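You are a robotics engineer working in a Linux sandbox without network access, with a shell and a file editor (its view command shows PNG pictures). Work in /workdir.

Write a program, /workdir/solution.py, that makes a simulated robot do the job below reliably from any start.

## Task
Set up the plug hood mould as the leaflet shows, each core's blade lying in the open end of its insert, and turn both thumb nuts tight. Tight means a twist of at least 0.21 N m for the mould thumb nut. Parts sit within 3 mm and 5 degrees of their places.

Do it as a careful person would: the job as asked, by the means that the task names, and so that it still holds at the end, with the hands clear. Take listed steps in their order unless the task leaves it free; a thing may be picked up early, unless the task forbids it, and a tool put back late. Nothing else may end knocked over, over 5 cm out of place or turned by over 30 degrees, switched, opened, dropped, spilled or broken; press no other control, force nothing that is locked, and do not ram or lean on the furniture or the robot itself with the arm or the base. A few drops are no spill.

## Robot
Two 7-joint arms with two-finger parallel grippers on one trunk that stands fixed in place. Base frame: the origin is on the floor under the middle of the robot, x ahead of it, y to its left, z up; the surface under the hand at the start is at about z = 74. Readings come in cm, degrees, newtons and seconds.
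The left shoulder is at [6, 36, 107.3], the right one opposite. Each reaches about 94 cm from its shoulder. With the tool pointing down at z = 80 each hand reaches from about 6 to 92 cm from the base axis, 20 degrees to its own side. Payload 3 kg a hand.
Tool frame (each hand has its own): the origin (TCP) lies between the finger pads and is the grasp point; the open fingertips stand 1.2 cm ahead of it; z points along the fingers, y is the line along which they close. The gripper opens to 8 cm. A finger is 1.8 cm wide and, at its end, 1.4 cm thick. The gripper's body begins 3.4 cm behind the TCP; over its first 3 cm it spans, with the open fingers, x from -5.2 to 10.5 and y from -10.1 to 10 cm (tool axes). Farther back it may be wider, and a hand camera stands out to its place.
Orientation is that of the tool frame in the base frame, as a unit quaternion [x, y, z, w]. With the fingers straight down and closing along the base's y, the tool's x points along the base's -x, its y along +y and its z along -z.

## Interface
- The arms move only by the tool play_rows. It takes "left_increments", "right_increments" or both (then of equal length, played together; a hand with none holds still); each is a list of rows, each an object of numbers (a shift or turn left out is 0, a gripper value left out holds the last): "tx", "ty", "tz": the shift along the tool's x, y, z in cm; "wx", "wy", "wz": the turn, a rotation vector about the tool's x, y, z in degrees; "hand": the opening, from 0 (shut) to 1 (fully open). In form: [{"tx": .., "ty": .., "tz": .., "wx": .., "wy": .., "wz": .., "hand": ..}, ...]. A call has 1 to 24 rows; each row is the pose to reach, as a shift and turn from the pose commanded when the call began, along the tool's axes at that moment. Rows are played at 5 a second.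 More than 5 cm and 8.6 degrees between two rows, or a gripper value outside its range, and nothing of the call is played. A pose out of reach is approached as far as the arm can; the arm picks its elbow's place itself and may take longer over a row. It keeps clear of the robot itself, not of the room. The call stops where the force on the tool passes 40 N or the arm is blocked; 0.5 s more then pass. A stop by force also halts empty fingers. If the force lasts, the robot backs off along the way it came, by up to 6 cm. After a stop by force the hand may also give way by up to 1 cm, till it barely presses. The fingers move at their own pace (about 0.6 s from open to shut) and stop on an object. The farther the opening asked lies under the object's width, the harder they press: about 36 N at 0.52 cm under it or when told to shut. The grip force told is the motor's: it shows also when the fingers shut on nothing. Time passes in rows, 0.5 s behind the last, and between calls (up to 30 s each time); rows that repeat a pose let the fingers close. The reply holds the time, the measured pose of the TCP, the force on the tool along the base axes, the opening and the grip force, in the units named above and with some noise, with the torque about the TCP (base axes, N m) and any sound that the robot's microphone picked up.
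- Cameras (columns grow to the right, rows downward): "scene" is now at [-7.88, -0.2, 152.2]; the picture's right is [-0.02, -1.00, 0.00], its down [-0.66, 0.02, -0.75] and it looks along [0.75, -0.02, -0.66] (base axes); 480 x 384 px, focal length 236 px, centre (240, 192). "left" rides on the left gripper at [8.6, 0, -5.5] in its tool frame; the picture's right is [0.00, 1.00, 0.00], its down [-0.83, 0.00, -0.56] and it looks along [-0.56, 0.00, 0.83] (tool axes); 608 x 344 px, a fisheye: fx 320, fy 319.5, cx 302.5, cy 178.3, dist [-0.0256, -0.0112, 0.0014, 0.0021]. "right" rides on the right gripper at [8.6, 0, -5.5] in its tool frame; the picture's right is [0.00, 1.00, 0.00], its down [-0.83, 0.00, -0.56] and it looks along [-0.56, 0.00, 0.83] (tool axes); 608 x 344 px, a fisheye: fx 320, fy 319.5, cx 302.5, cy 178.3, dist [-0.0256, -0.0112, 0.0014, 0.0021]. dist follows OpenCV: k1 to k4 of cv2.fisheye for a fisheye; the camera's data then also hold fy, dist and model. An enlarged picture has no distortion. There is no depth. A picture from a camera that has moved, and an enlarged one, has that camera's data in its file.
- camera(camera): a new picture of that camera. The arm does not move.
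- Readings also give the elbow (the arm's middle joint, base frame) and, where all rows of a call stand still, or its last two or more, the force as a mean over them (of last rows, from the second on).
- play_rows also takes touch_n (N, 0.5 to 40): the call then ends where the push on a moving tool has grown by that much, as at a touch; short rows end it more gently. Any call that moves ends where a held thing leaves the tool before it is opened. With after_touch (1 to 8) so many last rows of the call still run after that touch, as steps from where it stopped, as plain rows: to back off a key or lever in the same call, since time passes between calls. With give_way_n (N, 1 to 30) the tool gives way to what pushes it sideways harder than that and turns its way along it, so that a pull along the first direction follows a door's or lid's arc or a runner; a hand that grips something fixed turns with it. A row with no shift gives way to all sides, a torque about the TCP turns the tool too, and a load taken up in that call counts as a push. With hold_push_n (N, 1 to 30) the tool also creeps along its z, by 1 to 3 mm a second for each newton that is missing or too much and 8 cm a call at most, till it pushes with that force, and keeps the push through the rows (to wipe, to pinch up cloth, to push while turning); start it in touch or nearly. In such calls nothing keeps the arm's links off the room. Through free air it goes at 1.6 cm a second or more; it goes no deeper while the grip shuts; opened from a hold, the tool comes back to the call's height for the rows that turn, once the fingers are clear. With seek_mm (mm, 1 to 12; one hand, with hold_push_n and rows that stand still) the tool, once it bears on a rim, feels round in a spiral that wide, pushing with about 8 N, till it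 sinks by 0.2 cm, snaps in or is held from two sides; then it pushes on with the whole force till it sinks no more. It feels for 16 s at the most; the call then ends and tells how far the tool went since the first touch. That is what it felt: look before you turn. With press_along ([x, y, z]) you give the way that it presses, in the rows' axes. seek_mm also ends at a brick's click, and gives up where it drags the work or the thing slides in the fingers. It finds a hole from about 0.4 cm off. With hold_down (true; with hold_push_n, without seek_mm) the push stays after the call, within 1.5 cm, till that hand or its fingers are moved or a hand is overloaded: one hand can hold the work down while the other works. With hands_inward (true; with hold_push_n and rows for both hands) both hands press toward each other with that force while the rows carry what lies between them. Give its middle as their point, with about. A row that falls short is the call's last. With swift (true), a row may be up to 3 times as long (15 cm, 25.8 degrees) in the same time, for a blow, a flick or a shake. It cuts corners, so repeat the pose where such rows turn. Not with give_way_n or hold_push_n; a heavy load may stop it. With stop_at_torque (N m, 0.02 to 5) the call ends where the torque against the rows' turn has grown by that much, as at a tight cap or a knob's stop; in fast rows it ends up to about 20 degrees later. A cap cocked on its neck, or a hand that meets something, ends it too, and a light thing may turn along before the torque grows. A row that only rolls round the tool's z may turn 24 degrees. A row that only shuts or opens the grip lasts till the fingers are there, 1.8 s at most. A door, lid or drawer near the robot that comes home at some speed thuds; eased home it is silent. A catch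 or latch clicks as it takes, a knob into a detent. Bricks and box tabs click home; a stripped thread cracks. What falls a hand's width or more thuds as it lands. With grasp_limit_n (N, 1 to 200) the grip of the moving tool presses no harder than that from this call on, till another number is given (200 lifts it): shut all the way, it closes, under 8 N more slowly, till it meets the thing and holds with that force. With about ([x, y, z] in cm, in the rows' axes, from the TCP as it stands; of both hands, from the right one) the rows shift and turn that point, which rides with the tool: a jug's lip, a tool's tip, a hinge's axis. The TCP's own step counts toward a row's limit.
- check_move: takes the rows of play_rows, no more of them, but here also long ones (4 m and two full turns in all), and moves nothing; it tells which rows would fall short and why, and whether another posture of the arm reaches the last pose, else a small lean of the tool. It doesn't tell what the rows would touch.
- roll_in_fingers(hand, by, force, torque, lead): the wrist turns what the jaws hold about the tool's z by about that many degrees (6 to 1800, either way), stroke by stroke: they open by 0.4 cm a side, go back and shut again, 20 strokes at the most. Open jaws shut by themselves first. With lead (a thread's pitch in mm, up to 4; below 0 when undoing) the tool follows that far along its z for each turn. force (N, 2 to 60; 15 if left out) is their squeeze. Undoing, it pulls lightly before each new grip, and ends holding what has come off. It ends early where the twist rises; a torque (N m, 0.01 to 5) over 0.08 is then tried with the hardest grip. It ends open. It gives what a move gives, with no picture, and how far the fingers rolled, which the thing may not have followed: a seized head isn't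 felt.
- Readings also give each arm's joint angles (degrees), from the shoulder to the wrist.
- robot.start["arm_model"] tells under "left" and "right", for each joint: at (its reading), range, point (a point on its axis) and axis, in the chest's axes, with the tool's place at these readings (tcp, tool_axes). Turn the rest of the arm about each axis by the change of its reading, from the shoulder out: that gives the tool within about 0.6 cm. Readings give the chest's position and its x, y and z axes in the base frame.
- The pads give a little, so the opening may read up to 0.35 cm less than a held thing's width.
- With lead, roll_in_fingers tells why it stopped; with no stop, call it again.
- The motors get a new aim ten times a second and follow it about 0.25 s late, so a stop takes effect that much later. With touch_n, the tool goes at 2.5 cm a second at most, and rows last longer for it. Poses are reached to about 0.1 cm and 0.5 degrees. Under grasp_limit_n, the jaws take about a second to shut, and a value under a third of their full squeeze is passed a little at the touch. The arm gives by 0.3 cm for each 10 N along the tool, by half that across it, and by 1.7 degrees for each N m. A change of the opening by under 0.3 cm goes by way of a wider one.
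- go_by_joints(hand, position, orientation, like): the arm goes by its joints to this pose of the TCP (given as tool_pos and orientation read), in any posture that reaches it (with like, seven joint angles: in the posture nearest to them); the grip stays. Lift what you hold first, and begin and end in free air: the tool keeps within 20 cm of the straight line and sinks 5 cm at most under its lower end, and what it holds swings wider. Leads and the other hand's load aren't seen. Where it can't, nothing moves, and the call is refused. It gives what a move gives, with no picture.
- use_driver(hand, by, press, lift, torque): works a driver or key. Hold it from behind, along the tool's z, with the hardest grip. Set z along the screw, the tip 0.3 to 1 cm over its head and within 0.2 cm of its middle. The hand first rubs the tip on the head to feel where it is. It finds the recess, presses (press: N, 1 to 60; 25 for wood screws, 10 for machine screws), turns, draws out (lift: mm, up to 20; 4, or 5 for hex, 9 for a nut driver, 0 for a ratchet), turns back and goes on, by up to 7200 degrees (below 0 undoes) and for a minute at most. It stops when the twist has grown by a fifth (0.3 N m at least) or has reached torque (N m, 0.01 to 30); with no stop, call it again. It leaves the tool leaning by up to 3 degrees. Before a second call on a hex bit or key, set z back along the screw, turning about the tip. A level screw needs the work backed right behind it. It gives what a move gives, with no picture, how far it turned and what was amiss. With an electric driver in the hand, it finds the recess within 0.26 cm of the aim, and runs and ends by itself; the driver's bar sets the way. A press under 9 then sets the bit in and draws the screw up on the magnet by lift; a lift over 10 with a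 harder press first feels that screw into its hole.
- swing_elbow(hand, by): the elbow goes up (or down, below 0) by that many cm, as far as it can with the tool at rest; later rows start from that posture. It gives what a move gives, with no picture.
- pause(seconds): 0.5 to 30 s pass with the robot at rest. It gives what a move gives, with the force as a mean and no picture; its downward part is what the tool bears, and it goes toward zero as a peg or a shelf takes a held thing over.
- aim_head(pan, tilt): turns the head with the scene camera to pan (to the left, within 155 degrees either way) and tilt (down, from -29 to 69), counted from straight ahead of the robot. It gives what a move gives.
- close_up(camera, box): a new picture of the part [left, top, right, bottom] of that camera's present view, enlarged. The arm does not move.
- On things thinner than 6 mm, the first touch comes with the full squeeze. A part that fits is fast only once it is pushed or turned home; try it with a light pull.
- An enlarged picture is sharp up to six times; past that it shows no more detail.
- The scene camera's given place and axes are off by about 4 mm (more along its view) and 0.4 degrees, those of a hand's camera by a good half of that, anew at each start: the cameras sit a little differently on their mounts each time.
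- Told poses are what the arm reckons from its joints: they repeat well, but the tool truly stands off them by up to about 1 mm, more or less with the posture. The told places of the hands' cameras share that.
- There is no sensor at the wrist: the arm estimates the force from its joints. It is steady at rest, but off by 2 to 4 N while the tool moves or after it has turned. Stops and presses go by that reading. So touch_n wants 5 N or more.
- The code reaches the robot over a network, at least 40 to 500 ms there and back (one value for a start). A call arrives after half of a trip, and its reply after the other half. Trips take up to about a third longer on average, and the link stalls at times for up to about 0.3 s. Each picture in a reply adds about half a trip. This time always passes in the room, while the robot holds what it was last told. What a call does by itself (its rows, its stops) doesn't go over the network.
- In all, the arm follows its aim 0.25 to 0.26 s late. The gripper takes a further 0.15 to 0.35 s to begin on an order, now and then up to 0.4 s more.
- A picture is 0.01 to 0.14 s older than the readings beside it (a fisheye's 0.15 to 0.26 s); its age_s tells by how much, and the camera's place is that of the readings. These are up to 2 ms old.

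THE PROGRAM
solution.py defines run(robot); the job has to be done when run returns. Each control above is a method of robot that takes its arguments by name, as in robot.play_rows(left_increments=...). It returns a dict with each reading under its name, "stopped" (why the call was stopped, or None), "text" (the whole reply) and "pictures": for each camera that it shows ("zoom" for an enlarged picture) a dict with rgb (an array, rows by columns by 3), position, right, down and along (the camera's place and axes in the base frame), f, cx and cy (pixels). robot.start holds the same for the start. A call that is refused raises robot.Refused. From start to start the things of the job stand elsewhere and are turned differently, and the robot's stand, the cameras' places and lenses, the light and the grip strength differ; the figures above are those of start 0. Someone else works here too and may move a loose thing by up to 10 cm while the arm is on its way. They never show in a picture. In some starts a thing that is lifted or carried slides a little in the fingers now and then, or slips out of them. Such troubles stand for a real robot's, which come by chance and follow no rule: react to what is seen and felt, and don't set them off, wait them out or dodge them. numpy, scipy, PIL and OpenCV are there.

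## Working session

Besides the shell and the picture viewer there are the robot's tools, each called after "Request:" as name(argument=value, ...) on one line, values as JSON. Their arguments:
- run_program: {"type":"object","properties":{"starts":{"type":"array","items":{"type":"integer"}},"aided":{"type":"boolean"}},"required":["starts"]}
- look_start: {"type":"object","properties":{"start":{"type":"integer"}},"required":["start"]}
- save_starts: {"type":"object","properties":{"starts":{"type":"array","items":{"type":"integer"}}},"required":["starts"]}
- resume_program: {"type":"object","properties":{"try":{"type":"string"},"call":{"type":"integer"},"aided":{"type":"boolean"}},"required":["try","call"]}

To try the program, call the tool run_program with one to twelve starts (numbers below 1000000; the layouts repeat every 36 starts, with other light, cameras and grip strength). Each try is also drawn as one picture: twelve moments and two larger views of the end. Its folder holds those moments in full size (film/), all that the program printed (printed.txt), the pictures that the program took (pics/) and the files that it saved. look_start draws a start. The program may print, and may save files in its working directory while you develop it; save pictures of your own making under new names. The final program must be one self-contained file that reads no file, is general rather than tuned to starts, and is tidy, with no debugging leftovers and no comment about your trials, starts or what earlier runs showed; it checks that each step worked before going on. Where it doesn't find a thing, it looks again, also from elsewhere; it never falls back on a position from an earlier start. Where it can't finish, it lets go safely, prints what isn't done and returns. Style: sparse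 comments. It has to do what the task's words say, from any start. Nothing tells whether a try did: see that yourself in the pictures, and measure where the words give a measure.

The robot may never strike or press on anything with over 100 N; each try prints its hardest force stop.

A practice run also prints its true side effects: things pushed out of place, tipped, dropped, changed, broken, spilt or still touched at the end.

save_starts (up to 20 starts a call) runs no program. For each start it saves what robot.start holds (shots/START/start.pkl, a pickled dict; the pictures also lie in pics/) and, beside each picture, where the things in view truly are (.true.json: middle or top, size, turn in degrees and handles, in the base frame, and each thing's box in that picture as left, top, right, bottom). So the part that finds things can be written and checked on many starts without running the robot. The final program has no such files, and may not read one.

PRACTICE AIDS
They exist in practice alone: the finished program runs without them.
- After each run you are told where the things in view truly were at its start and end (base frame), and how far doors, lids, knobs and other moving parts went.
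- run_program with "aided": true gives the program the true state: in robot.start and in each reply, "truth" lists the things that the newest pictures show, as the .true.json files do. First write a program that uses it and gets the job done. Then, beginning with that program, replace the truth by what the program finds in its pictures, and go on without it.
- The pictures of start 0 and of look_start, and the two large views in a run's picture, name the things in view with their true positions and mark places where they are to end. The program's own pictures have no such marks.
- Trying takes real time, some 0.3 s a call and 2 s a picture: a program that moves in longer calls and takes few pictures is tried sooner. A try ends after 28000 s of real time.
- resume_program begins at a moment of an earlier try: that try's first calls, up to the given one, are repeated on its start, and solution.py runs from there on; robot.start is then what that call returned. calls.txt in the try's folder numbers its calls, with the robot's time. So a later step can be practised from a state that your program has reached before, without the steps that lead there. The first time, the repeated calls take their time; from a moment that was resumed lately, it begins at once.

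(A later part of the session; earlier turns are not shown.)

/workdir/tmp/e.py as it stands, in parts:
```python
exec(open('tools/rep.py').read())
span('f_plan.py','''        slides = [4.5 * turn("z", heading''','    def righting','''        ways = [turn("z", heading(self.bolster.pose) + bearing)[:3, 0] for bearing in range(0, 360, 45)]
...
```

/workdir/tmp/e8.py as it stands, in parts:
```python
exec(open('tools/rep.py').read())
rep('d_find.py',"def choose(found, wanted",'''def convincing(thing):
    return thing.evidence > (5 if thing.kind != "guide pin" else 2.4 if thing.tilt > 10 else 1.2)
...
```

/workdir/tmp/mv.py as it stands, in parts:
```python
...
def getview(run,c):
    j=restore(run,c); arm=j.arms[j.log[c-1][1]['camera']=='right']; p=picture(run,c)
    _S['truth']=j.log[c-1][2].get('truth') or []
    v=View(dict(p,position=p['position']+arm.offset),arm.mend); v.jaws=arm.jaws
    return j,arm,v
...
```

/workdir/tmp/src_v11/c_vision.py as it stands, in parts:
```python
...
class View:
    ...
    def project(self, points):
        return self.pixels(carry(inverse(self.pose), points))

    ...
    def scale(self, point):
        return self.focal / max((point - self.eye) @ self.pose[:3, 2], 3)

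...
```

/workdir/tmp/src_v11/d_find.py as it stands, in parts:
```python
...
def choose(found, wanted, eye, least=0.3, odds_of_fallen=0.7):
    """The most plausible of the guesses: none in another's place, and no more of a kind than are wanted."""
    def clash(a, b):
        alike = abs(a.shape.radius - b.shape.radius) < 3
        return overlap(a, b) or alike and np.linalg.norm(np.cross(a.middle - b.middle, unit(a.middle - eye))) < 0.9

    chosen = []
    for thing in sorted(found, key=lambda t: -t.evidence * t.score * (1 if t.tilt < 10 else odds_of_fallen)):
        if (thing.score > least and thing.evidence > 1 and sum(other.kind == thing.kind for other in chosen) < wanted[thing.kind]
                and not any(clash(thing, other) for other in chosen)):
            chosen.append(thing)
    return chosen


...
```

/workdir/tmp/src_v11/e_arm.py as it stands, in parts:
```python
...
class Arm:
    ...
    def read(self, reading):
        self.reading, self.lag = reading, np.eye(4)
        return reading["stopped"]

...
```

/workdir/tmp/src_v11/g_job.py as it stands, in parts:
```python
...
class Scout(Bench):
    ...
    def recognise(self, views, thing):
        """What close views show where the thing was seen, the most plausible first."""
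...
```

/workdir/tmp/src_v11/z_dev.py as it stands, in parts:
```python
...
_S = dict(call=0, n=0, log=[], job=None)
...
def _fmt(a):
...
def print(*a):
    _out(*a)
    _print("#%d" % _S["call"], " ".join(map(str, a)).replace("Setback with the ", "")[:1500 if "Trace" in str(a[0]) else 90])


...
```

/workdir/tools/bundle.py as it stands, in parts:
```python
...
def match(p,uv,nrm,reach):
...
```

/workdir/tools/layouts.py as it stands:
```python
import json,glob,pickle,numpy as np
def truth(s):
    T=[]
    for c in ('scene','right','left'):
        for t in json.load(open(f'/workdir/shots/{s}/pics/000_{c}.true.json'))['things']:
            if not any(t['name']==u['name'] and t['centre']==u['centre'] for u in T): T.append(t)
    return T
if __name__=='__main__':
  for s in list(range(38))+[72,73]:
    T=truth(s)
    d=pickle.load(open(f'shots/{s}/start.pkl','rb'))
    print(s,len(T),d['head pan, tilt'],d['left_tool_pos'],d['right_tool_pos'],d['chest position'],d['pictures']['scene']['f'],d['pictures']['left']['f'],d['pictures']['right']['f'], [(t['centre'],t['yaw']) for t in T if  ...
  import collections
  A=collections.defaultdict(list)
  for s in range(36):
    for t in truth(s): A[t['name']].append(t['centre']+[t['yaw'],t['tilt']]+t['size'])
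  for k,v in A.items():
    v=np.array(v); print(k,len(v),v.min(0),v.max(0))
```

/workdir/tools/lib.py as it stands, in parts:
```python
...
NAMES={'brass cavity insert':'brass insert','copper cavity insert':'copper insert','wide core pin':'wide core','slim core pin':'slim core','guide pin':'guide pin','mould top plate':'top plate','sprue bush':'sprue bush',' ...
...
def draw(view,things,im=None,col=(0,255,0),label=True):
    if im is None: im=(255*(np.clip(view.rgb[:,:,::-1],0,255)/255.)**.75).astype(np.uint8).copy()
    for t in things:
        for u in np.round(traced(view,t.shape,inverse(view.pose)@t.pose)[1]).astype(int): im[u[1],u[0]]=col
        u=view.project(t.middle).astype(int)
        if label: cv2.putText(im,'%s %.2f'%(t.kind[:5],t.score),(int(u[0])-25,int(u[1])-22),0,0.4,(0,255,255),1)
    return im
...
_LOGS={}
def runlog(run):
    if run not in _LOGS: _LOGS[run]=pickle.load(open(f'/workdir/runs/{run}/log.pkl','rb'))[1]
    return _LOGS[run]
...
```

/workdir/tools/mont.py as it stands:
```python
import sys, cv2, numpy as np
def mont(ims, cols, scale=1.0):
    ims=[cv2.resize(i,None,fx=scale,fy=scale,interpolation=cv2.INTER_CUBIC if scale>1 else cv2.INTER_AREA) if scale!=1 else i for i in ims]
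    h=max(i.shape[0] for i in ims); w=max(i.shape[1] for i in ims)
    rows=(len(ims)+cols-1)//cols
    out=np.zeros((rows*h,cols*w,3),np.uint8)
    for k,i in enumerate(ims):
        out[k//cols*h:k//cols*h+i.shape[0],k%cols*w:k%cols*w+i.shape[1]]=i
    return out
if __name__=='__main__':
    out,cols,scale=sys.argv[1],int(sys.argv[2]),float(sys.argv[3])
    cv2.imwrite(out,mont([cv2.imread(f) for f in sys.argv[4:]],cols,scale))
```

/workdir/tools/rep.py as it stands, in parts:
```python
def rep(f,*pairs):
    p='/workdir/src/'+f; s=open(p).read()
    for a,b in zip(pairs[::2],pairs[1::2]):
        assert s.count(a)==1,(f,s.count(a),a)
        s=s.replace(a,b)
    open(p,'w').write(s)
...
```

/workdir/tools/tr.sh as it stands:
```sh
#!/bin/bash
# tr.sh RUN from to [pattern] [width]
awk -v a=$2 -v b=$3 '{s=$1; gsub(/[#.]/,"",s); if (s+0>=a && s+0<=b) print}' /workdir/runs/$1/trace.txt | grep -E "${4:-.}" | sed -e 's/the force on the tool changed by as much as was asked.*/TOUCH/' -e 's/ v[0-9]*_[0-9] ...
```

```bash
cd /workdir && cat tools/lib.py && cat tmp/mv.py && cat tmp/hook_stress.py && ls runs/032_start249 | head -20 && ls runs/032_start249/v*_40[0-9]* runs/032_start249/state_40* 2>/dev/null
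```

```text
import pickle,sys,time,glob,json
sys.path.insert(0,'/workdir/tools')
for _f in sorted(glob.glob('/workdir/src/[a-y]_*.py')): exec(compile(open(_f).read(),_f,'exec'))
from mont import mont
from layouts import truth
np.set_printoptions(precision=2,suppress=True,linewidth=200)
NAMES={'brass cavity insert':'brass insert','copper cavity insert':'copper insert','wide core pin':'wide core','slim core pin':'slim core','guide pin':'guide pin','mould top plate':'top plate','sprue bush':'sprue bush','mould thumb nut':'thumb nut'}
def true_things(s):
    return [(NAMES[t['name']],np.array(t['centre']),t['yaw']+90,t['tilt']) for t in truth(s%36) if t['name'] in NAMES]
def true_bolster(s):
    T=truth(s%36)
    for n,d in(('mould bolster',(0,0)),('guide rod',(9.5,-32.9)),('return spring',(3,-32.9)),('nylon spacer',(-3,-32.9))):
        c=[t['centre'] for t in T if t['name']==n]
        if c: c=max(c,key=lambda c:c[1]); return np.array([c[0]-d[0],c[1]-d[1],74.])
def draw(view,things,im=None,col=(0,255,0),label=True):
    if im is None: im=(255*(np.clip(view.rgb[:,:,::-1],0,255)/255.)**.75).astype(np.uint8).copy()
    for t in things:
        for u in np.round(traced(view,t.shape,inverse(view.pose)@t.pose)[1]).astype(int): im[u[1],u[0]]=col
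        u=view.project(t.middle).astype(int)
        if label: cv2.putText(im,'%s %.2f'%(t.kind[:5],t.score),(int(u[0])-25,int(u[1])-22),0,0.4,(0,255,255),1)
    return im
def old_mosaic(s):
    V=pickle.load(open(f'/workdir/runs/008_start{s}/survey.pkl','rb')); I=[p['rgb'].astype(np.float32) for p in V]
    def g(a,b): return np.median((a.sum(1)+1)/(b.sum(1)+1))
    I[1]*=g(I[4][0],I[1][-1]); I[0]*=g(I[1][:,0],I[0][:,-1]); I[2]*=g(I[1][:,-1],I[2][:,0]); I[3]*=g(I[4][:,0],I[3][:,-1]); I[5]*=g(I[4][:,-1],I[5][:,0])
    return dict(V[0],rgb=np.vstack([np.hstack(I[:3]),np.hstack(I[3:])]))
def note(*a,**k): pass
exec(open('/workdir/src/z_dev.py').read().split('_print = print')[0])
class FakeRobot:
    Refused=RuntimeError
    def __init__(s,n): s.start=pickle.load(open(f'/workdir/shots/{n}/start.pkl','rb'))
def true_job(s):
    j=Job(FakeRobot(s)); B=true_bolster(s); j.bolster=Thing('bolster',shift(*B))
    j.fixtures=[Thing(k,shift(*B+(x,y,0))) for k,x,y in(('leaflet',25,0),('leaflet',25.2,-58.7),('pin block',15,19.7),('bush block',14.5,-19.7),('rack',7,-35.7))]
    for k,c,yaw,tilt in true_things(s):
        j.loose.append(Thing(k,shift(c[0],c[1],74)@resting(k,turn('z',yaw)@turn('y',90 if tilt>45 else 0))))
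    return j
def restore(run,call):
    """Job as it was at the last saved state before call, with the readings of that call."""
    start,log=pickle.load(open(f'/workdir/runs/{run}/log.pkl','rb'))
    r=FakeRobot(0); r.start=start; j=Job(r)
    f=[f for f in sorted(glob.glob(f'/workdir/runs/{run}/state_*.pkl')) if int(f[-7:-4])<=call][-1]; st=pickle.load(open(f,'rb'))
    for a,m,o in zip(j.arms,st['mend'],st.get('offset',np.zeros((2,3)))):
        a.mend=m; a.offset=o; a.reading=[l[2] for l in log[:call] if 'left_tool_pos' in l[2]][-1]
    j.head_mend,j.level,j.bolster=st['head'],st['level'],Thing('bolster',st['bolster'])
    j.fixtures,j.loose=[Thing(*t) for t in st['fixtures']],[Thing(*t) for t in st['loose']]
    j.done,j.active=SEATS[:st['done']],next((a for a in j.arms if a.side==st['active']),None); j.log=log
    return j
_LOGS={}
def runlog(run):
    if run not in _LOGS: _LOGS[run]=pickle.load(open(f'/workdir/runs/{run}/log.pkl','rb'))[1]
    return _LOGS[run]
def picture(run,call):
    log=runlog(run); n=sum('zoom' in l[3] for l in log[:call])
    f=sorted(glob.glob(f'/workdir/runs/{run}/pics/*_zoom.png'),key=lambda f:int(f.split('/')[-1].split('_')[0]))[n-1-sum('zoom' in l[3] for l in log)]
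    return dict(log[call-1][3]['zoom'],rgb=cv2.imread(f)[:,:,::-1])
exec(open('tools/lib.py').read())
CASES=[('031_start237','copper insert',(83,85,90,95,102)),('031_start242','copper insert',(107,109,114,124)),('031_start244','copper insert',(104,109,114,124)),
('031_start243','copper insert',(181,183,185)),('031_start240','sprue bush',(392,397,402)),('031_start241','guide pin',(255,257,259)),('031_start238','copper insert',(248,250,252))]
def getview(run,c):
    j=restore(run,c); arm=j.arms[j.log[c-1][1]['camera']=='right']; p=picture(run,c)
    _S['truth']=j.log[c-1][2].get('truth') or []
    v=View(dict(p,position=p['position']+arm.offset),arm.mend); v.jaws=arm.jaws
    return j,arm,v
if __name__=='__main__':
    ims=[]
    for run,kind,calls in CASES:
        j,arm,v=getview(run,calls[0]); 
        t=max([t for t in _S['truth'] if NAMES.get(t['name'])==kind],key=lambda t:t['tilt'])
        row=[]
        for c in calls[:3]:
            j,arm,v=getview(run,c); u=v.project(np.array(t['centre'])).astype(int)+100
            im=np.pad(draw(v,[]),((100,100),(100,100),(0,0)))
            u=np.clip(u,80,np.array(im.shape[1::-1])-80)
            row.append(cv2.resize(im[u[1]-80:u[1]+80,u[0]-80:u[0]+80],None,fx=1.6,fy=1.6))
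        ims.append(np.vstack(row))
    cv2.imwrite('tmp/p.png',np.hstack(ims))

MOST_SETBACKS = 10
_travel, _R = Job.travel, {}
def _travel_drop(self, arm, goal, opening=None):
    rng = _R.setdefault("rng", np.random.default_rng(int(abs(self.robot.start["pictures"]["scene"]["position"][2]) * 1e4)))
    if self.load and len(self.setbacks) < 2 and _R.setdefault("n", 0) < 9 and rng.random() < (0.42, 0.15)[len(self.setbacks)]:
        _R["n"] += 1
        near = np.vstack([fingers(arm.opening)[::3], carry(self.load.pose, np.vstack([self.load.shape.corners, self.load.shape.points]))])
        self.active, self.bound_for = arm, goal
        path = self.route(arm, goal, near)
        k = int(rng.choice([2, 4, 5, 6, 7, 8, 9, 10, 11, 13, 15, 18, 22]))
        stopped = arm.play(path[:k])
        if not stopped:
            arm.set_opening(arm.opening + 1.0)
        self.load, self.lost_at = None, arm.pose[:3, 3]
        raise Setback("TEST")
    return _travel(self, arm, goal, opening)
Job.travel = _travel_drop
_p2 = print
def print(*a):
    (_out if "TEST" in str(a[0]) else _p2)(*a)
calls.txt
film
film.png
log.pkl
pics
printed.txt
solution.py
state_030.pkl
state_049.pkl
state_068.pkl
state_084.pkl
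state_099.pkl
state_1096.pkl
state_124.pkl
state_1242.pkl
state_1388.pkl
state_161.pkl
state_176.pkl
state_192.pkl
state_208.pkl
runs/032_start249/state_406.pkl
```

```bash
cd /workdir && sed -n 60,253p src/c_vision.py
```

```text
            at = (pixels + side * normals[:, ::-1] * (1, -1))[:, None] + steps[:, None] * normals[:, None]
            profile = profile + sample(self.tone, at) / 3
        return steps[1:-1], np.linalg.norm(profile[:, 2:] - profile[:, :-2], axis=2)

    def edges(self, pixels, normals, reach):
        """The offset and strength of the likeliest edge along each normal."""
        steps, slope = self.slopes(pixels, normals, reach)
        inner = slope[:, 1:-1]
        peaks = np.where((inner >= slope[:, 2:]) & (inner > slope[:, :-2]), inner / (1 + inner / 2), 0)
        rows, best = np.arange(len(slope)), (peaks * np.exp(-(steps[1:-1] / reach) ** 2)).argmax(1)
        a, b, c = (slope[rows, best + k] for k in range(3))
        between = np.clip(0.25 * (a - c) / np.minimum(a - 2 * b + c, -1e-6), -0.5, 0.5)
        return steps[best + 1] + between, np.where(peaks[rows, best] > 0, b, 0)


def sample(image, at):
    return cv2.remap(image, at.astype(np.float32), None, cv2.INTER_LINEAR, borderMode=cv2.BORDER_REPLICATE)


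def stitch(pictures):
    """One picture from overlapping enlargements by a camera at rest, their exposures evened out."""
    focal, (height, width) = pictures[0]["f"], pictures[0]["rgb"].shape[:2]
    starts = np.array([(-p["cx"] / p["f"], -p["cy"] / p["f"]) for p in pictures]) * focal
    corner = starts.min(0)
    size = (starts.max(0) - corner + (width, height)).astype(int)
    total, weight = np.zeros((size[1], size[0], 3), np.float32), np.zeros((size[1], size[0]), np.float32)
    fade = np.outer(*[np.minimum(np.minimum(np.arange(n), np.arange(n)[::-1]) + 0.1, 16) for n in (height, width)])
    for picture, start in zip(pictures, starts):
        warp = np.c_[np.eye(2) * focal / picture["f"], start - corner]
        tile = cv2.warpAffine(np.asarray(picture["rgb"], np.float32), warp, tuple(size), flags=cv2.INTER_CUBIC,
                              borderMode=cv2.BORDER_REPLICATE)
        share = cv2.warpAffine(fade.astype(np.float32), warp, tuple(size))
        both = (share > 1) & (weight > 1)
        if both.any():
            tile *= (total[both] / weight[both, None]).mean(0) / tile[both].mean(0)
        total += tile * share[..., None]
        weight += share
    return dict(pictures[0], rgb=np.maximum(total / (weight[..., None] + 1e-6), 0), cx=-corner[0], cy=-corner[1])


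def traced(view, shape, seen, blockers=()):
    """The visible edges of a shape whose pose in the camera frame is seen: points, pixels, normals, lengths, fine."""
    points, tangents, fine = shape.outline(inverse(seen)[:3, 3])
    pixels = view.pixels(carry(seen, points))
    keep = view.contains(pixels) & (carry(seen, points)[:, 2] > 2)
    placed = carry(view.pose @ seen, points)
    for thing in (*blockers, *view.jaws):
        keep[keep] = ~thing.hides(placed[keep], view.eye, max(2.2 * seen[2, 3] / view.focal, 0.05))
    points, tangents, pixels = points[keep], tangents[keep], pixels[keep]
    along = (view.pixels(carry(seen, points + 0.01 * tangents)) - pixels) / 0.01
    lengths = shape.spacing * np.linalg.norm(along, axis=1) * carry(seen, points)[:, 2] / view.focal
    return points, pixels, unit(along)[:, ::-1] * (1, -1), lengths, fine[keep]


def adjust(model, spread, reaches, start=None):
    """Fits edges. model(x) lists (view, shape, pose in the camera frame, blockers); spread is how far x may stray."""
    spread = np.asarray(spread, float)
    x = np.zeros(len(spread)) if start is None else np.array(start, float)
    for reach in reaches:
        matches = []
        for view, shape, seen, blockers in model(x):
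            points, pixels, normals, _, _ = traced(view, shape, seen, blockers)
            if len(points) < 5:
                matches.append(None)
                continue
            scale = view.focal / carry(seen, points)[:, 2].mean()
            span = max(reach * scale, 1.5)
            offset, strength = view.edges(pixels, normals, span)
            trust = np.clip((strength - 0.1) / 0.3, 0, 1) / (1 + (offset / (0.4 * span)) ** 2)
            weight = np.sqrt(trust * min(1, 3 * shape.radius / len(points))) / np.hypot(0.3, 0.015 * scale)
            matches.append((points, pixels + offset[:, None] * normals, normals * weight[:, None]))

        def misfit(y):
            return np.concatenate([((view.pixels(carry(seen, m[0])) - m[1]) * m[2]).sum(1)
                                   for (view, _, seen, _), m in zip(model(y), matches) if m] + [y / spread])

        now = misfit(x)
        slopes = np.stack([(misfit(x + 1e-4 * e) - now) / 1e-4 for e in np.eye(len(x))], 1)
        x = x - np.linalg.lstsq(slopes, now, rcond=None)[0]
    return x


def support(view, thing, blockers=()):
    """The share of the thing's outline that the picture shows, and the length of edges that the thing explains."""
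    _, pixels, normals, lengths, fine = traced(view, thing.shape, inverse(view.pose) @ thing.pose, blockers)
    if len(pixels) < 12:
        return np.zeros(2)
    slack = max(0.9, 0.06 * view.scale(thing.middle))
    offset, strength = view.edges(pixels, normals, 1.5 * slack)
    at, along = pixels + offset[:, None] * normals, normals[:, ::-1] * (1, -1)
    across = np.linalg.norm(sample(view.tone, (at + along)[None]) - sample(view.tone, (at - along)[None]), axis=2)[0] / 2
    shown = strength ** 2 / (strength ** 2 + 0.04 + 8 * across ** 2) * np.exp(-0.5 * (offset / slack) ** 2)
    weight = np.where(fine, 0.3, 1.0) * lengths
    return np.array([shown @ weight / (weight.sum() + 0.4), (shown - 0.22) @ lengths])


def colour(view, thing):
    """The thing's hue, its saturation, and its brightness against the surroundings."""
    rgb = np.median(sample(view.rgb, view.project(carry(thing.pose, thing.shape.skin))[None])[0], axis=0)
    a = np.linspace(0, 2 * np.pi, 24, endpoint=False)
    around = sample(view.rgb, view.project(thing.middle + 3.5 * np.c_[np.cos(a), np.sin(a), 0 * a])[None])[0]
    hue, saturation, value = cv2.cvtColor(rgb[None, None].astype(np.float32), cv2.COLOR_RGB2HSV)[0, 0]
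    return hue, saturation, value / (np.median(around.max(1)) + 1)


def ramp(value, bad, good):
    return float(np.clip((value - bad) / (good - bad), 0, 1))


def colour_match(view, thing):
    if thing.kind not in PARTS:
        return 1.0
    hue, saturation, brightness = colour(view, thing)
    if thing.kind in ("brass insert", "thumb nut"):
        return 0.4 + 0.6 * ramp(hue, 24, 31) * ramp(hue, 80, 65) * ramp(saturation + 0.3 * ramp(hue, 42, 48), 0.52, 0.64)
    if thing.kind == "copper insert":
        return 0.4 + 0.6 * ramp(hue, 33, 27) * ramp(saturation, 0.35, 0.55)
    black = thing.kind in ("slim core", "sprue bush")
    fit = ramp(brightness, 0.85, 0.5) if black else ramp(brightness, 0.25, 0.5) * ramp(saturation, 0.7, 0.56)
    return 1 - (1 - fit) * (0.6 if view.scale(thing.middle) < 22 else 0.15)  # from close by, the shape tells more


def sweep(view, kind, poses, moves, step, count=1):
    """Tries every pose with every shift, step apart. Gives the few best as things."""
    shape = SHAPES[kind]
    middle = carry(poses[len(poses) // 2], shape.middle) - UP * max(shape.middle[2] - 2.2, 0)
    shrink = max(1, int(round(view.scale(middle) * step / 2.6)))
    maps = view.relief(shrink)
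    _, height, width = maps.shape
    moves = moves[view.contains(view.project(middle + moves))]
    if not len(moves):
        return []
    slides = np.round((view.project(middle + moves) - view.project(middle)) / shrink).astype(np.int32)
    best, which = np.zeros(len(slides)), np.zeros(len(slides), int)
    for i, pose in enumerate(poses):
        seen = inverse(view.pose) @ pose
        points, tangents = shape.sketch(inverse(seen)[:3, 3])
        pixels = view.pixels(carry(seen, points))
        along = view.pixels(carry(seen, points + 0.01 * tangents)) - pixels
        layer = np.round(np.arctan2(-along[:, 0], along[:, 1]) * 8 / np.pi).astype(np.int32) % 8
        u, v = np.round((pixels + 0.5) / shrink - 0.5).astype(np.int32).T
        index = np.clip(v[:, None] + slides[:, 1], 0, height - 1) * width + np.clip(u[:, None] + slides[:, 0], 0, width - 1)
        score = maps.take(index + (layer * height * width)[:, None]).sum(0, dtype=np.int32) / (255 * max(len(u), 1))
        which[score > best] = i
        best = np.maximum(best, score)
    found = []
    while len(found) < count and best.max() > 0:
        i = best.argmax()
        found.append(Thing(kind, shift(*moves[i]) @ poses[which[i]], best[i]))
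        best[np.linalg.norm(moves - moves[i], axis=1) < 0.8] = 0
    return found


def sweep_around(view, kind, attitudes, centre, span, step=0.25, count=1):
    ticks = np.arange(-round(span / step), round(span / step) + 1) * step
    return sweep(view, kind, [shift(*centre) @ attitude for attitude in attitudes], grid(ticks, ticks, [0]), step, count)


def attitudes_of(kind, rest=("x", 0)):
    base = turn(*rest)
    if kind in ROUND and abs(base[2, 2]) > 0.99:
        yaws = [0]
    elif kind in ("top plate", "bolster"):
        yaws = np.arange(-90, 90, 2)
    elif kind in RESTS:
        yaws = np.arange(0, 360, 7.5)
    else:
        yaws = np.arange(-6, 7, 2)
    return [resting(kind, turn("z", yaw) @ base) for yaw in yaws]


def settle(views, thing, blockers=(), reaches=(0.35, 0.2, 0.12, 0.08), rise=0.02, lean=0.002):
    """Refines the pose of a thing at rest and scores it."""
    middle = thing.middle

    def moved(x):
        return about(middle, twist(x)) @ thing.pose

    blockers = [b for b in blockers if any(in_line(view.eye, thing, b) for view in views)]
    x = adjust(lambda x: [(view, thing.shape, inverse(view.pose) @ moved(x), blockers) for view in views],
               [0.5, 0.5, rise, lean, lean, 0.15], reaches)
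    result = Thing(thing.kind, moved(x))
    score, evidence = sum(support(view, result, blockers) * colour_match(view, result) for view in views)
    result.score, result.evidence = score / len(views), evidence / np.sqrt(len(views))
    return result


def in_line(eye, thing, other):
    """Whether other may hide some of thing."""
    way = thing.middle - eye
    t = np.clip((other.middle - eye) @ way / (way @ way), 0, 1)
    return np.linalg.norm(eye + t * way - other.middle) < thing.shape.radius + other.shape.radius
```

```bash
cd /workdir && cat > tmp/p249.py <<'E'
exec(open('tmp/mv.py').read().split("if __name__")[0])
j,arm,v=getview('032_start249',408)
th=[t for t in j.loose if t.kind=='top plate'][0]
j.loose=[t for t in j.loose if t is not th]
_ch=choose
def choose(found,*a,**k):
    for t in sorted(found,key=lambda t:-t.score*t.evidence)[:12]: print(_fmt(t))
    return _ch(found,*a,**k)
r=j.recognise([v],th)
print(_fmt(r))
cv2.imwrite('tmp/p.png',np.hstack([draw(v,[]),draw(v,r[:1])]))
E
OMP_NUM_THREADS=1 python3 tmp/p249.py
```

```text
top plate[57.26 -9.08 74.56] h-19 t0 s0.79 e39.2
top plate[57.21 -9.21 74.91] h161 t180 s0.60 e46.9
top plate[57.01 -9.82 74.61] h-19 t0 s0.64 e27.7
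top plate[57.74 -7.66 74.86] h161 t180 s0.47 e31.5
top plate[ 56.69 -10.77  75.65] h-19 t35 s0.52 e24.2
top plate[57.05 -9.71 75.64] h-19 t35 s0.51 e24.3
top plate[57.31 -8.89 75.59] h-19 t35 s0.46 e21.5
top plate[56.99 -9.84 75.62] h-19 t35 s0.46 e20.1
top plate[57.01 -8.99 74.64] h163 t180 s0.33 e14.0
[top plate[57.26 -9.08 74.56] h-19 t0 s0.79 e39.2]
```

View /workdir/tmp/p.png

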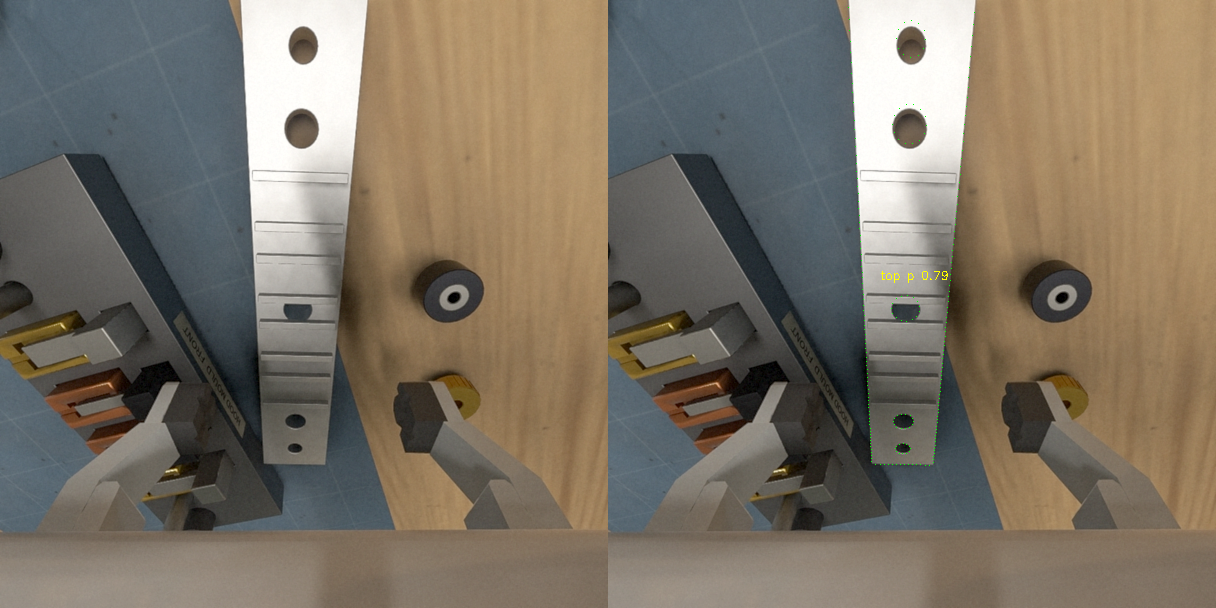

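```bash
cd /workdir && cat > tmp/p249b.py <<'E'
exec(open('tmp/mv.py').read().split("if __name__")[0])
import re
_ch=choose
F=[]
def choose(found,*a,**k):
    F[:]=found
    return _ch(found,*a,**k)
runs=[r.split('/')[-1] for r in sorted(glob.glob('runs/02[6-9]_*')+glob.glob('runs/03*'))]
for run in runs[int(sys.argv[1])::2]:
    try: L=open(f'runs/{run}/trace.txt').read().split('\n')
    except: continue
    for l in L:
        m=re.match(r'#(\d+) inspect \w+ top plate',l)
        if not m: continue
        c=int(m[1])
        try: j,arm,v=getview(run,c)
        except Exception as e: continue
        th=[t for t in j.loose if t.kind=='top plate']
        T=[t for t in _S['truth'] if NAMES.get(t['name'])=='top plate']
        if not th or not T: continue
        th=th[0]; j.loose=[t for t in j.loose if t is not th]
        j.recognise([v],th)
        up=max([t for t in F if t.tilt<10],key=lambda t:t.evidence,default=None); dn=max([t for t in F if t.tilt>170],key=lambda t:t.evidence,default=None); ot=max([t for t in F if 10<t.tilt<170],key=lambda t:t.evidence,default=None)
        print(run,c,'true tilt %d'%T[0]['tilt'],*['%s %.2f %.0f'%(n,t.score,t.evidence) for n,t in(('up',up),('dn',dn),('other',ot)) if t],flush=True)
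    _LOGS.clear()
E
(OMP_NUM_THREADS=1 python3 tmp/p249b.py 0 > tmp/o0.txt & OMP_NUM_THREADS=1 python3 tmp/p249b.py 1 > tmp/o1.txt; wait); cat tmp/o0.txt tmp/o1.txt | awk '{d=$8-$11; d2=$8-$14; if ($5>3 || d<12 || d2<8) print}' | cut -c5- ; cat tmp/o0.txt tmp/o1.txt | wc -l
```

```text
start249 335 true tilt 59 other 0.90 53
start249 383 true tilt 180 up 0.54 34 dn 0.62 59
start249 385 true tilt 180 up 0.59 41 dn 0.65 64 other 0.43 18
start249 387 true tilt 180 up 0.56 35 dn 0.63 60
start249 398 true tilt 180 up 0.59 23 dn 0.74 54
75
```

```bash
cd /workdir && cat tmp/o0.txt tmp/o1.txt | awk '{print $1,$2,$5,"up",$7,$8,"dn",$10,$11,$13,$14}' | awk '{print $0, $6-$9}' | sort -k12 -n | cut -c5- | awk '{print $NF, $0}' | sort -n | head -14; grep 249 tmp/o?.txt | tail -3
```

```text
-31 start249 398 180 up 0.59 23 dn 0.74 54   -31
-25 start249 383 180 up 0.54 34 dn 0.62 59   -25
-25 start249 387 180 up 0.56 35 dn 0.63 60   -25
-23 start249 385 180 up 0.59 41 dn 0.65 64 0.43 18 -23
13 start227 327 0 up 0.79 35 dn 0.49 22   13
14 start224 265 0 up 0.90 42 dn 0.46 28 0.54 24 14
14 start230 206 0 up 0.94 43 dn 0.47 29 0.52 22 14
14 start230 225 0 up 0.94 43 dn 0.48 29 0.50 21 14
14 start245 337 0 up 0.87 36 dn 0.53 22   14
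14 start252 473 0 up 0.89 41 dn 0.45 27 0.51 22 14
15 start215 245 0 up 0.90 43 dn 0.46 28 0.55 25 15
15 start218 211 0 up 0.90 41 dn 0.45 26 0.50 22 15
15 start221 206 0 up 0.90 41 dn 0.45 26 0.52 23 15
15 start225 276 0 up 0.85 39 dn 0.42 24 0.48 20 15
tmp/o0.txt:032_start249 385 true tilt 180 up 0.59 41 dn 0.65 64 other 0.43 18
tmp/o0.txt:032_start249 387 true tilt 180 up 0.56 35 dn 0.63 60
tmp/o0.txt:032_start249 398 true tilt 180 up 0.59 23 dn 0.74 54
```

```bash
cd /workdir && cat > tmp/e1.py <<'E'
exec(open('tools/rep.py').read())
rep('d_find.py','''    chosen = []
    for thing in sorted(found, key=lambda t: -t.evidence * t.score * (1 if t.tilt < 10 else odds_of_fallen)):
''','''    def merit(thing):
        share = 0.8 if thing.kind == "top plate" else thing.score  # its plain top would also fit its ribbed underside
        return thing.evidence * share * (1 if thing.tilt < 10 else odds_of_fallen)

    chosen = []
    for thing in sorted(found, key=merit, reverse=True):
''')
E
python3 tmp/e1.py; cat runs/032_start250/printed.txt | cut -c1-200 | head -20; tools/tr.sh 032_start250 300 420 "seat|short|inspect|survey|plan" 230 | head -40; tail -c 1500 runs/032_start250/calls.txt >/dev/null
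```

```text
#335 guide pin: no guide pin is within reach
#353 guide pin: the guide pin is not where it was seen
#382 guide pin: no guide pin is within reach
#457 guide pin: no guide pin is in sight
#495 guide pin: no guide pin is within reach
#512 guide pin: the guide pin is not where it was seen
#551 guide pin: no guide pin is within reach
#613 guide pin: the guide pin is not where it was seen
#694 guide pin: no guide pin is in sight
#696 Not done: guide pin, top plate, sprue bush, thumb nut, thumb nut
#696 END calls 696 cpu 465 real 2845
#305 inspect left guide pin[87.97 -4.79 74.61] h92 t90 s0.37 e3.1 {WRONG 19.67 -4.99 0.01 h0 T90} -> None (0.4s) 
#318 inspect right guide pin[65.36 -7.19 78.54] h1 t91 s0.43 e2.8 {WRONG 1.06 6.91 1.04 h0 T0} -> None (5.9s) 
#324 inspect right guide pin[65.35 -4.19 78.72] h-180 t90 s0.40 e2.4 {WRONG -2.95 -4.39 4.12 h0 T90} -> None (5.5s) 
#335 inspect left guide pin[87.97 13.03 74.61] h-91 t90 s0.54 e3.0 {WRONG 19.67 12.83 0.01 h0 T90} -> guide pin[88.05 13.01 74.59] h-91 t90 s0.47 e3.7 {WRONG 19.75 12.81 -0.01 h0 T90} (3.0s) 
#335 plan guide pin[88.05 13.01 74.59] h-91 t90 s0.47 e3.7 {WRONG 19.75 12.81 -0.01 h0 T90} guide pin@8.2 -> None (1.0s) 
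#344 survey [leaflet[95.94 -5.82 86.99] h-0 t0 s0.86 e43.7; leaflet[ 96.   -64.44  86.92] h0 t0 s0.80 e29.5; rack[ 69.97 -41.5   86.01] h0 t0 s0.64 e97.1; press[ 62.26 -64.51  85.52] h0 t0 s0.62 e47.4; pin block[77.9  13.81 74.91]
#344 plan guide pin[70.26  5.26 76.11] h180 t180 s0.43 e1.2 {WRONG 1.96 5.06 1.51 h0 T90} guide pin@8.2 -> Move(left c8.61 w1.2 hc1.5 open2.0/2.4 pick y-90 l38 end y-75 l45 SHIFT sl0 at[-0.5  0.   0.6]) (2.3s) 
#353 inspect left guide pin[70.26  5.26 76.11] h180 t180 s0.43 e1.2 {WRONG 1.96 5.06 1.51 h0 T90} -> None (4.6s) 
#362 survey [leaflet[95.94 -5.82 86.99] h-0 t0 s0.85 e43.7; leaflet[ 96.01 -64.45  86.91] h0 t0 s0.79 e29.4; rack[ 69.96 -41.5   86.01] h0 t0 s0.64 e97.2; press[ 62.25 -64.51  85.52] h0 t0 s0.62 e46.8; pin block[77.9  13.81 74.91]
#376 inspect right guide pin[87.9  -7.02 74.61] h-92 t90 s0.37 e2.6 {WRONG 19.60 -7.22 0.01 h0 T90} -> None (0.4s) 
#382 inspect left guide pin[87.94 13.07 74.61] h-92 t90 s0.38 e1.6 {WRONG 19.64 12.87 0.01 h0 T90} -> guide pin[87.97 13.04 74.61] h-91 t90 s0.56 e2.5 {WRONG 19.67 12.84 0.01 h0 T90} (0.2s) 
#382 plan guide pin[87.97 13.04 74.61] h-91 t90 s0.56 e2.5 {WRONG 19.67 12.84 0.01 h0 T90} guide pin@8.2 -> None (1.2s) 
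#391 survey [leaflet[95.94 -5.82 86.99] h-0 t0 s0.86 e43.7; leaflet[ 96.01 -64.45  86.91] h0 t0 s0.80 e29.5; rack[ 69.97 -41.5   86.01] h0 t0 s0.63 e97.0; press[ 62.26 -64.51  85.52] h0 t0 s0.62 e47.1; pin block[77.9  13.81 74.91]
#402 inspect left guide pin[65.42 -9.66 78.03] h-180 t91 s0.48 e2.5 {WRONG 1.12 4.44 0.53 h0 T0} -> None (6.3s) 
```

```bash
cd /workdir && cat > tmp/see.py <<'E'
# see.py RUN from to x y z : crops round a point in all hand views
exec(open('tmp/mv.py').read().split("if __name__")[0])
run,a,b=sys.argv[1],int(sys.argv[2]),int(sys.argv[3]); P=np.array([float(x) for x in sys.argv[4:7]])
log=runlog(run); ims=[]
for c in range(a,b+1):
    if 'zoom' in log[c-1][3] and log[c-1][1]['camera']!='scene':
        j,arm,v=getview(run,c); u=v.project(P).astype(int)
        if not (u>0).all() or not (u<v.rgb.shape[1::-1]).all(): continue
        r=int(6*v.scale(P)); im=np.pad(draw(v,[]),((r,r),(r,r),(0,0))); u=u+r
        im=cv2.resize(im[u[1]-r:u[1]+r,u[0]-r:u[0]+r],(260,260),interpolation=cv2.INTER_CUBIC); cv2.putText(im,str(c),(3,14),0,.5,(0,255,255),1); ims.append(im)
ims=ims[:12]
while len(ims)%4: ims.append(ims[0]*0)
cv2.imwrite('tmp/p.png',np.vstack([np.hstack(ims[i:i+4]) for i in range(0,len(ims),4)]))
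E
python3 tmp/see.py 032_start250 255 460 68.3 0.2 74.6; tools/tr.sh 032_start250 255 304 "seat|short|inspect|survey|plan|TEST" 200
```

```text
#260 short [ 0.04 -0.01 -0.  ] [0. 0.] 
#263 seat slim core[62.14 -4.16 77.01] h-0 t0 s0.78 e9.0 {-0.06 0.04 0.01 h-0 T0} [-0.   -0.04  0.  ] [slim core[62.06 -4.17 78.  ] h-0 t1 s0.54 e6.0 {WRONG -0.14 0.03 1.00 h-0 T0}]
#263 plan guide pin[77.91  1.27 76.11] h0 t0 s0.73 e5.1 {-0.09 0.07 0.01 h0 T0} guide pin@-8.2 -> Move(left c1.19 w1.2 hc0.0 open3.4/2.4 pick y-15 l8 end y-90 l8 SEAT sl0 at[0.  0.  2.8]) (1.3s) 
#263 plan guide pin[ 55.03 -13.24  76.11] h0 t0 s0.67 e4.3 {0.03 0.06 0.01 h0 T0} guide pin@-8.2 -> Move(right c0.72 w1.2 hc0.2 open3.4/2.4 pick y0 l0 end y-75 l0 SEAT sl0 at[0.  0.  3.3]) (1.9s) 
#265 inspect right guide pin[ 55.03 -13.24  76.11] h0 t0 s0.67 e4.3 {0.03 0.06 0.01 h0 T0} -> guide pin[ 54.97 -13.23  76.11] h-180 t0 s0.80 e4.4 {-0.03 0.07 0.01 h0 T0} (0.2s) 
#265 plan guide pin[ 54.97 -13.23  76.11] h-180 t0 s0.80 e4.4 {-0.03 0.07 0.01 h0 T0} guide pin@-8.2 -> Move(right c0.72 w1.2 hc0.2 open3.4/2.4 pick y-0 l0 end y-75 l0 SEAT sl0 at[0.  0.  3.3]) (2.0s)
#275 short [ 0.04 -0.01 -0.04] [0. 0.] 
#278 seat guide pin[ 64.3  -14.05  77.56] h0 t0 s0.74 e3.2 {-0.00 0.05 0.06 h0 T0} [ 0.01  0.04 -0.  ] [guide pin[ 64.31 -14.12  78.07] h-0 t1 s0.45 e1.6 {0.01 -0.02 0.57 h0 T0}; guide pin[ 64.29 -14.
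#278 plan guide pin[77.91  1.27 76.11] h0 t0 s0.73 e5.1 {-0.09 0.07 0.01 h0 T0} guide pin@8.2 -> Move(right c1.28 w1.2 hc0.0 open3.4/2.4 pick y15 l8 end y90 l8 SEAT sl0 at[0.  0.  2.8]) (1.0s) 
#280 inspect right guide pin[77.91  1.27 76.11] h0 t0 s0.73 e5.1 {-0.09 0.07 0.01 h0 T0} -> guide pin[77.92  1.21 76.11] h-180 t0 s0.71 e3.9 {-0.08 0.01 0.01 h0 T0} (0.2s) 
#280 plan guide pin[77.92  1.21 76.11] h-180 t0 s0.71 e3.9 {-0.08 0.01 0.01 h0 T0} guide pin@8.2 -> Move(right c1.06 w1.2 hc0.0 open3.4/2.4 pick y15 l7 end y90 l8 SEAT sl0 at[0.  0.  2.8]) (0.6s) 
#298 survey [leaflet[95.94 -5.82 86.99] h-0 t0 s0.85 e43.5; leaflet[ 96.01 -64.45  86.91] h0 t0 s0.80 e29.6; rack[ 69.96 -41.5   86.01] h0 t0 s0.63 e97.0; press[ 62.26 -64.51  85.52] h0 t0 s0.63 e47.4
```

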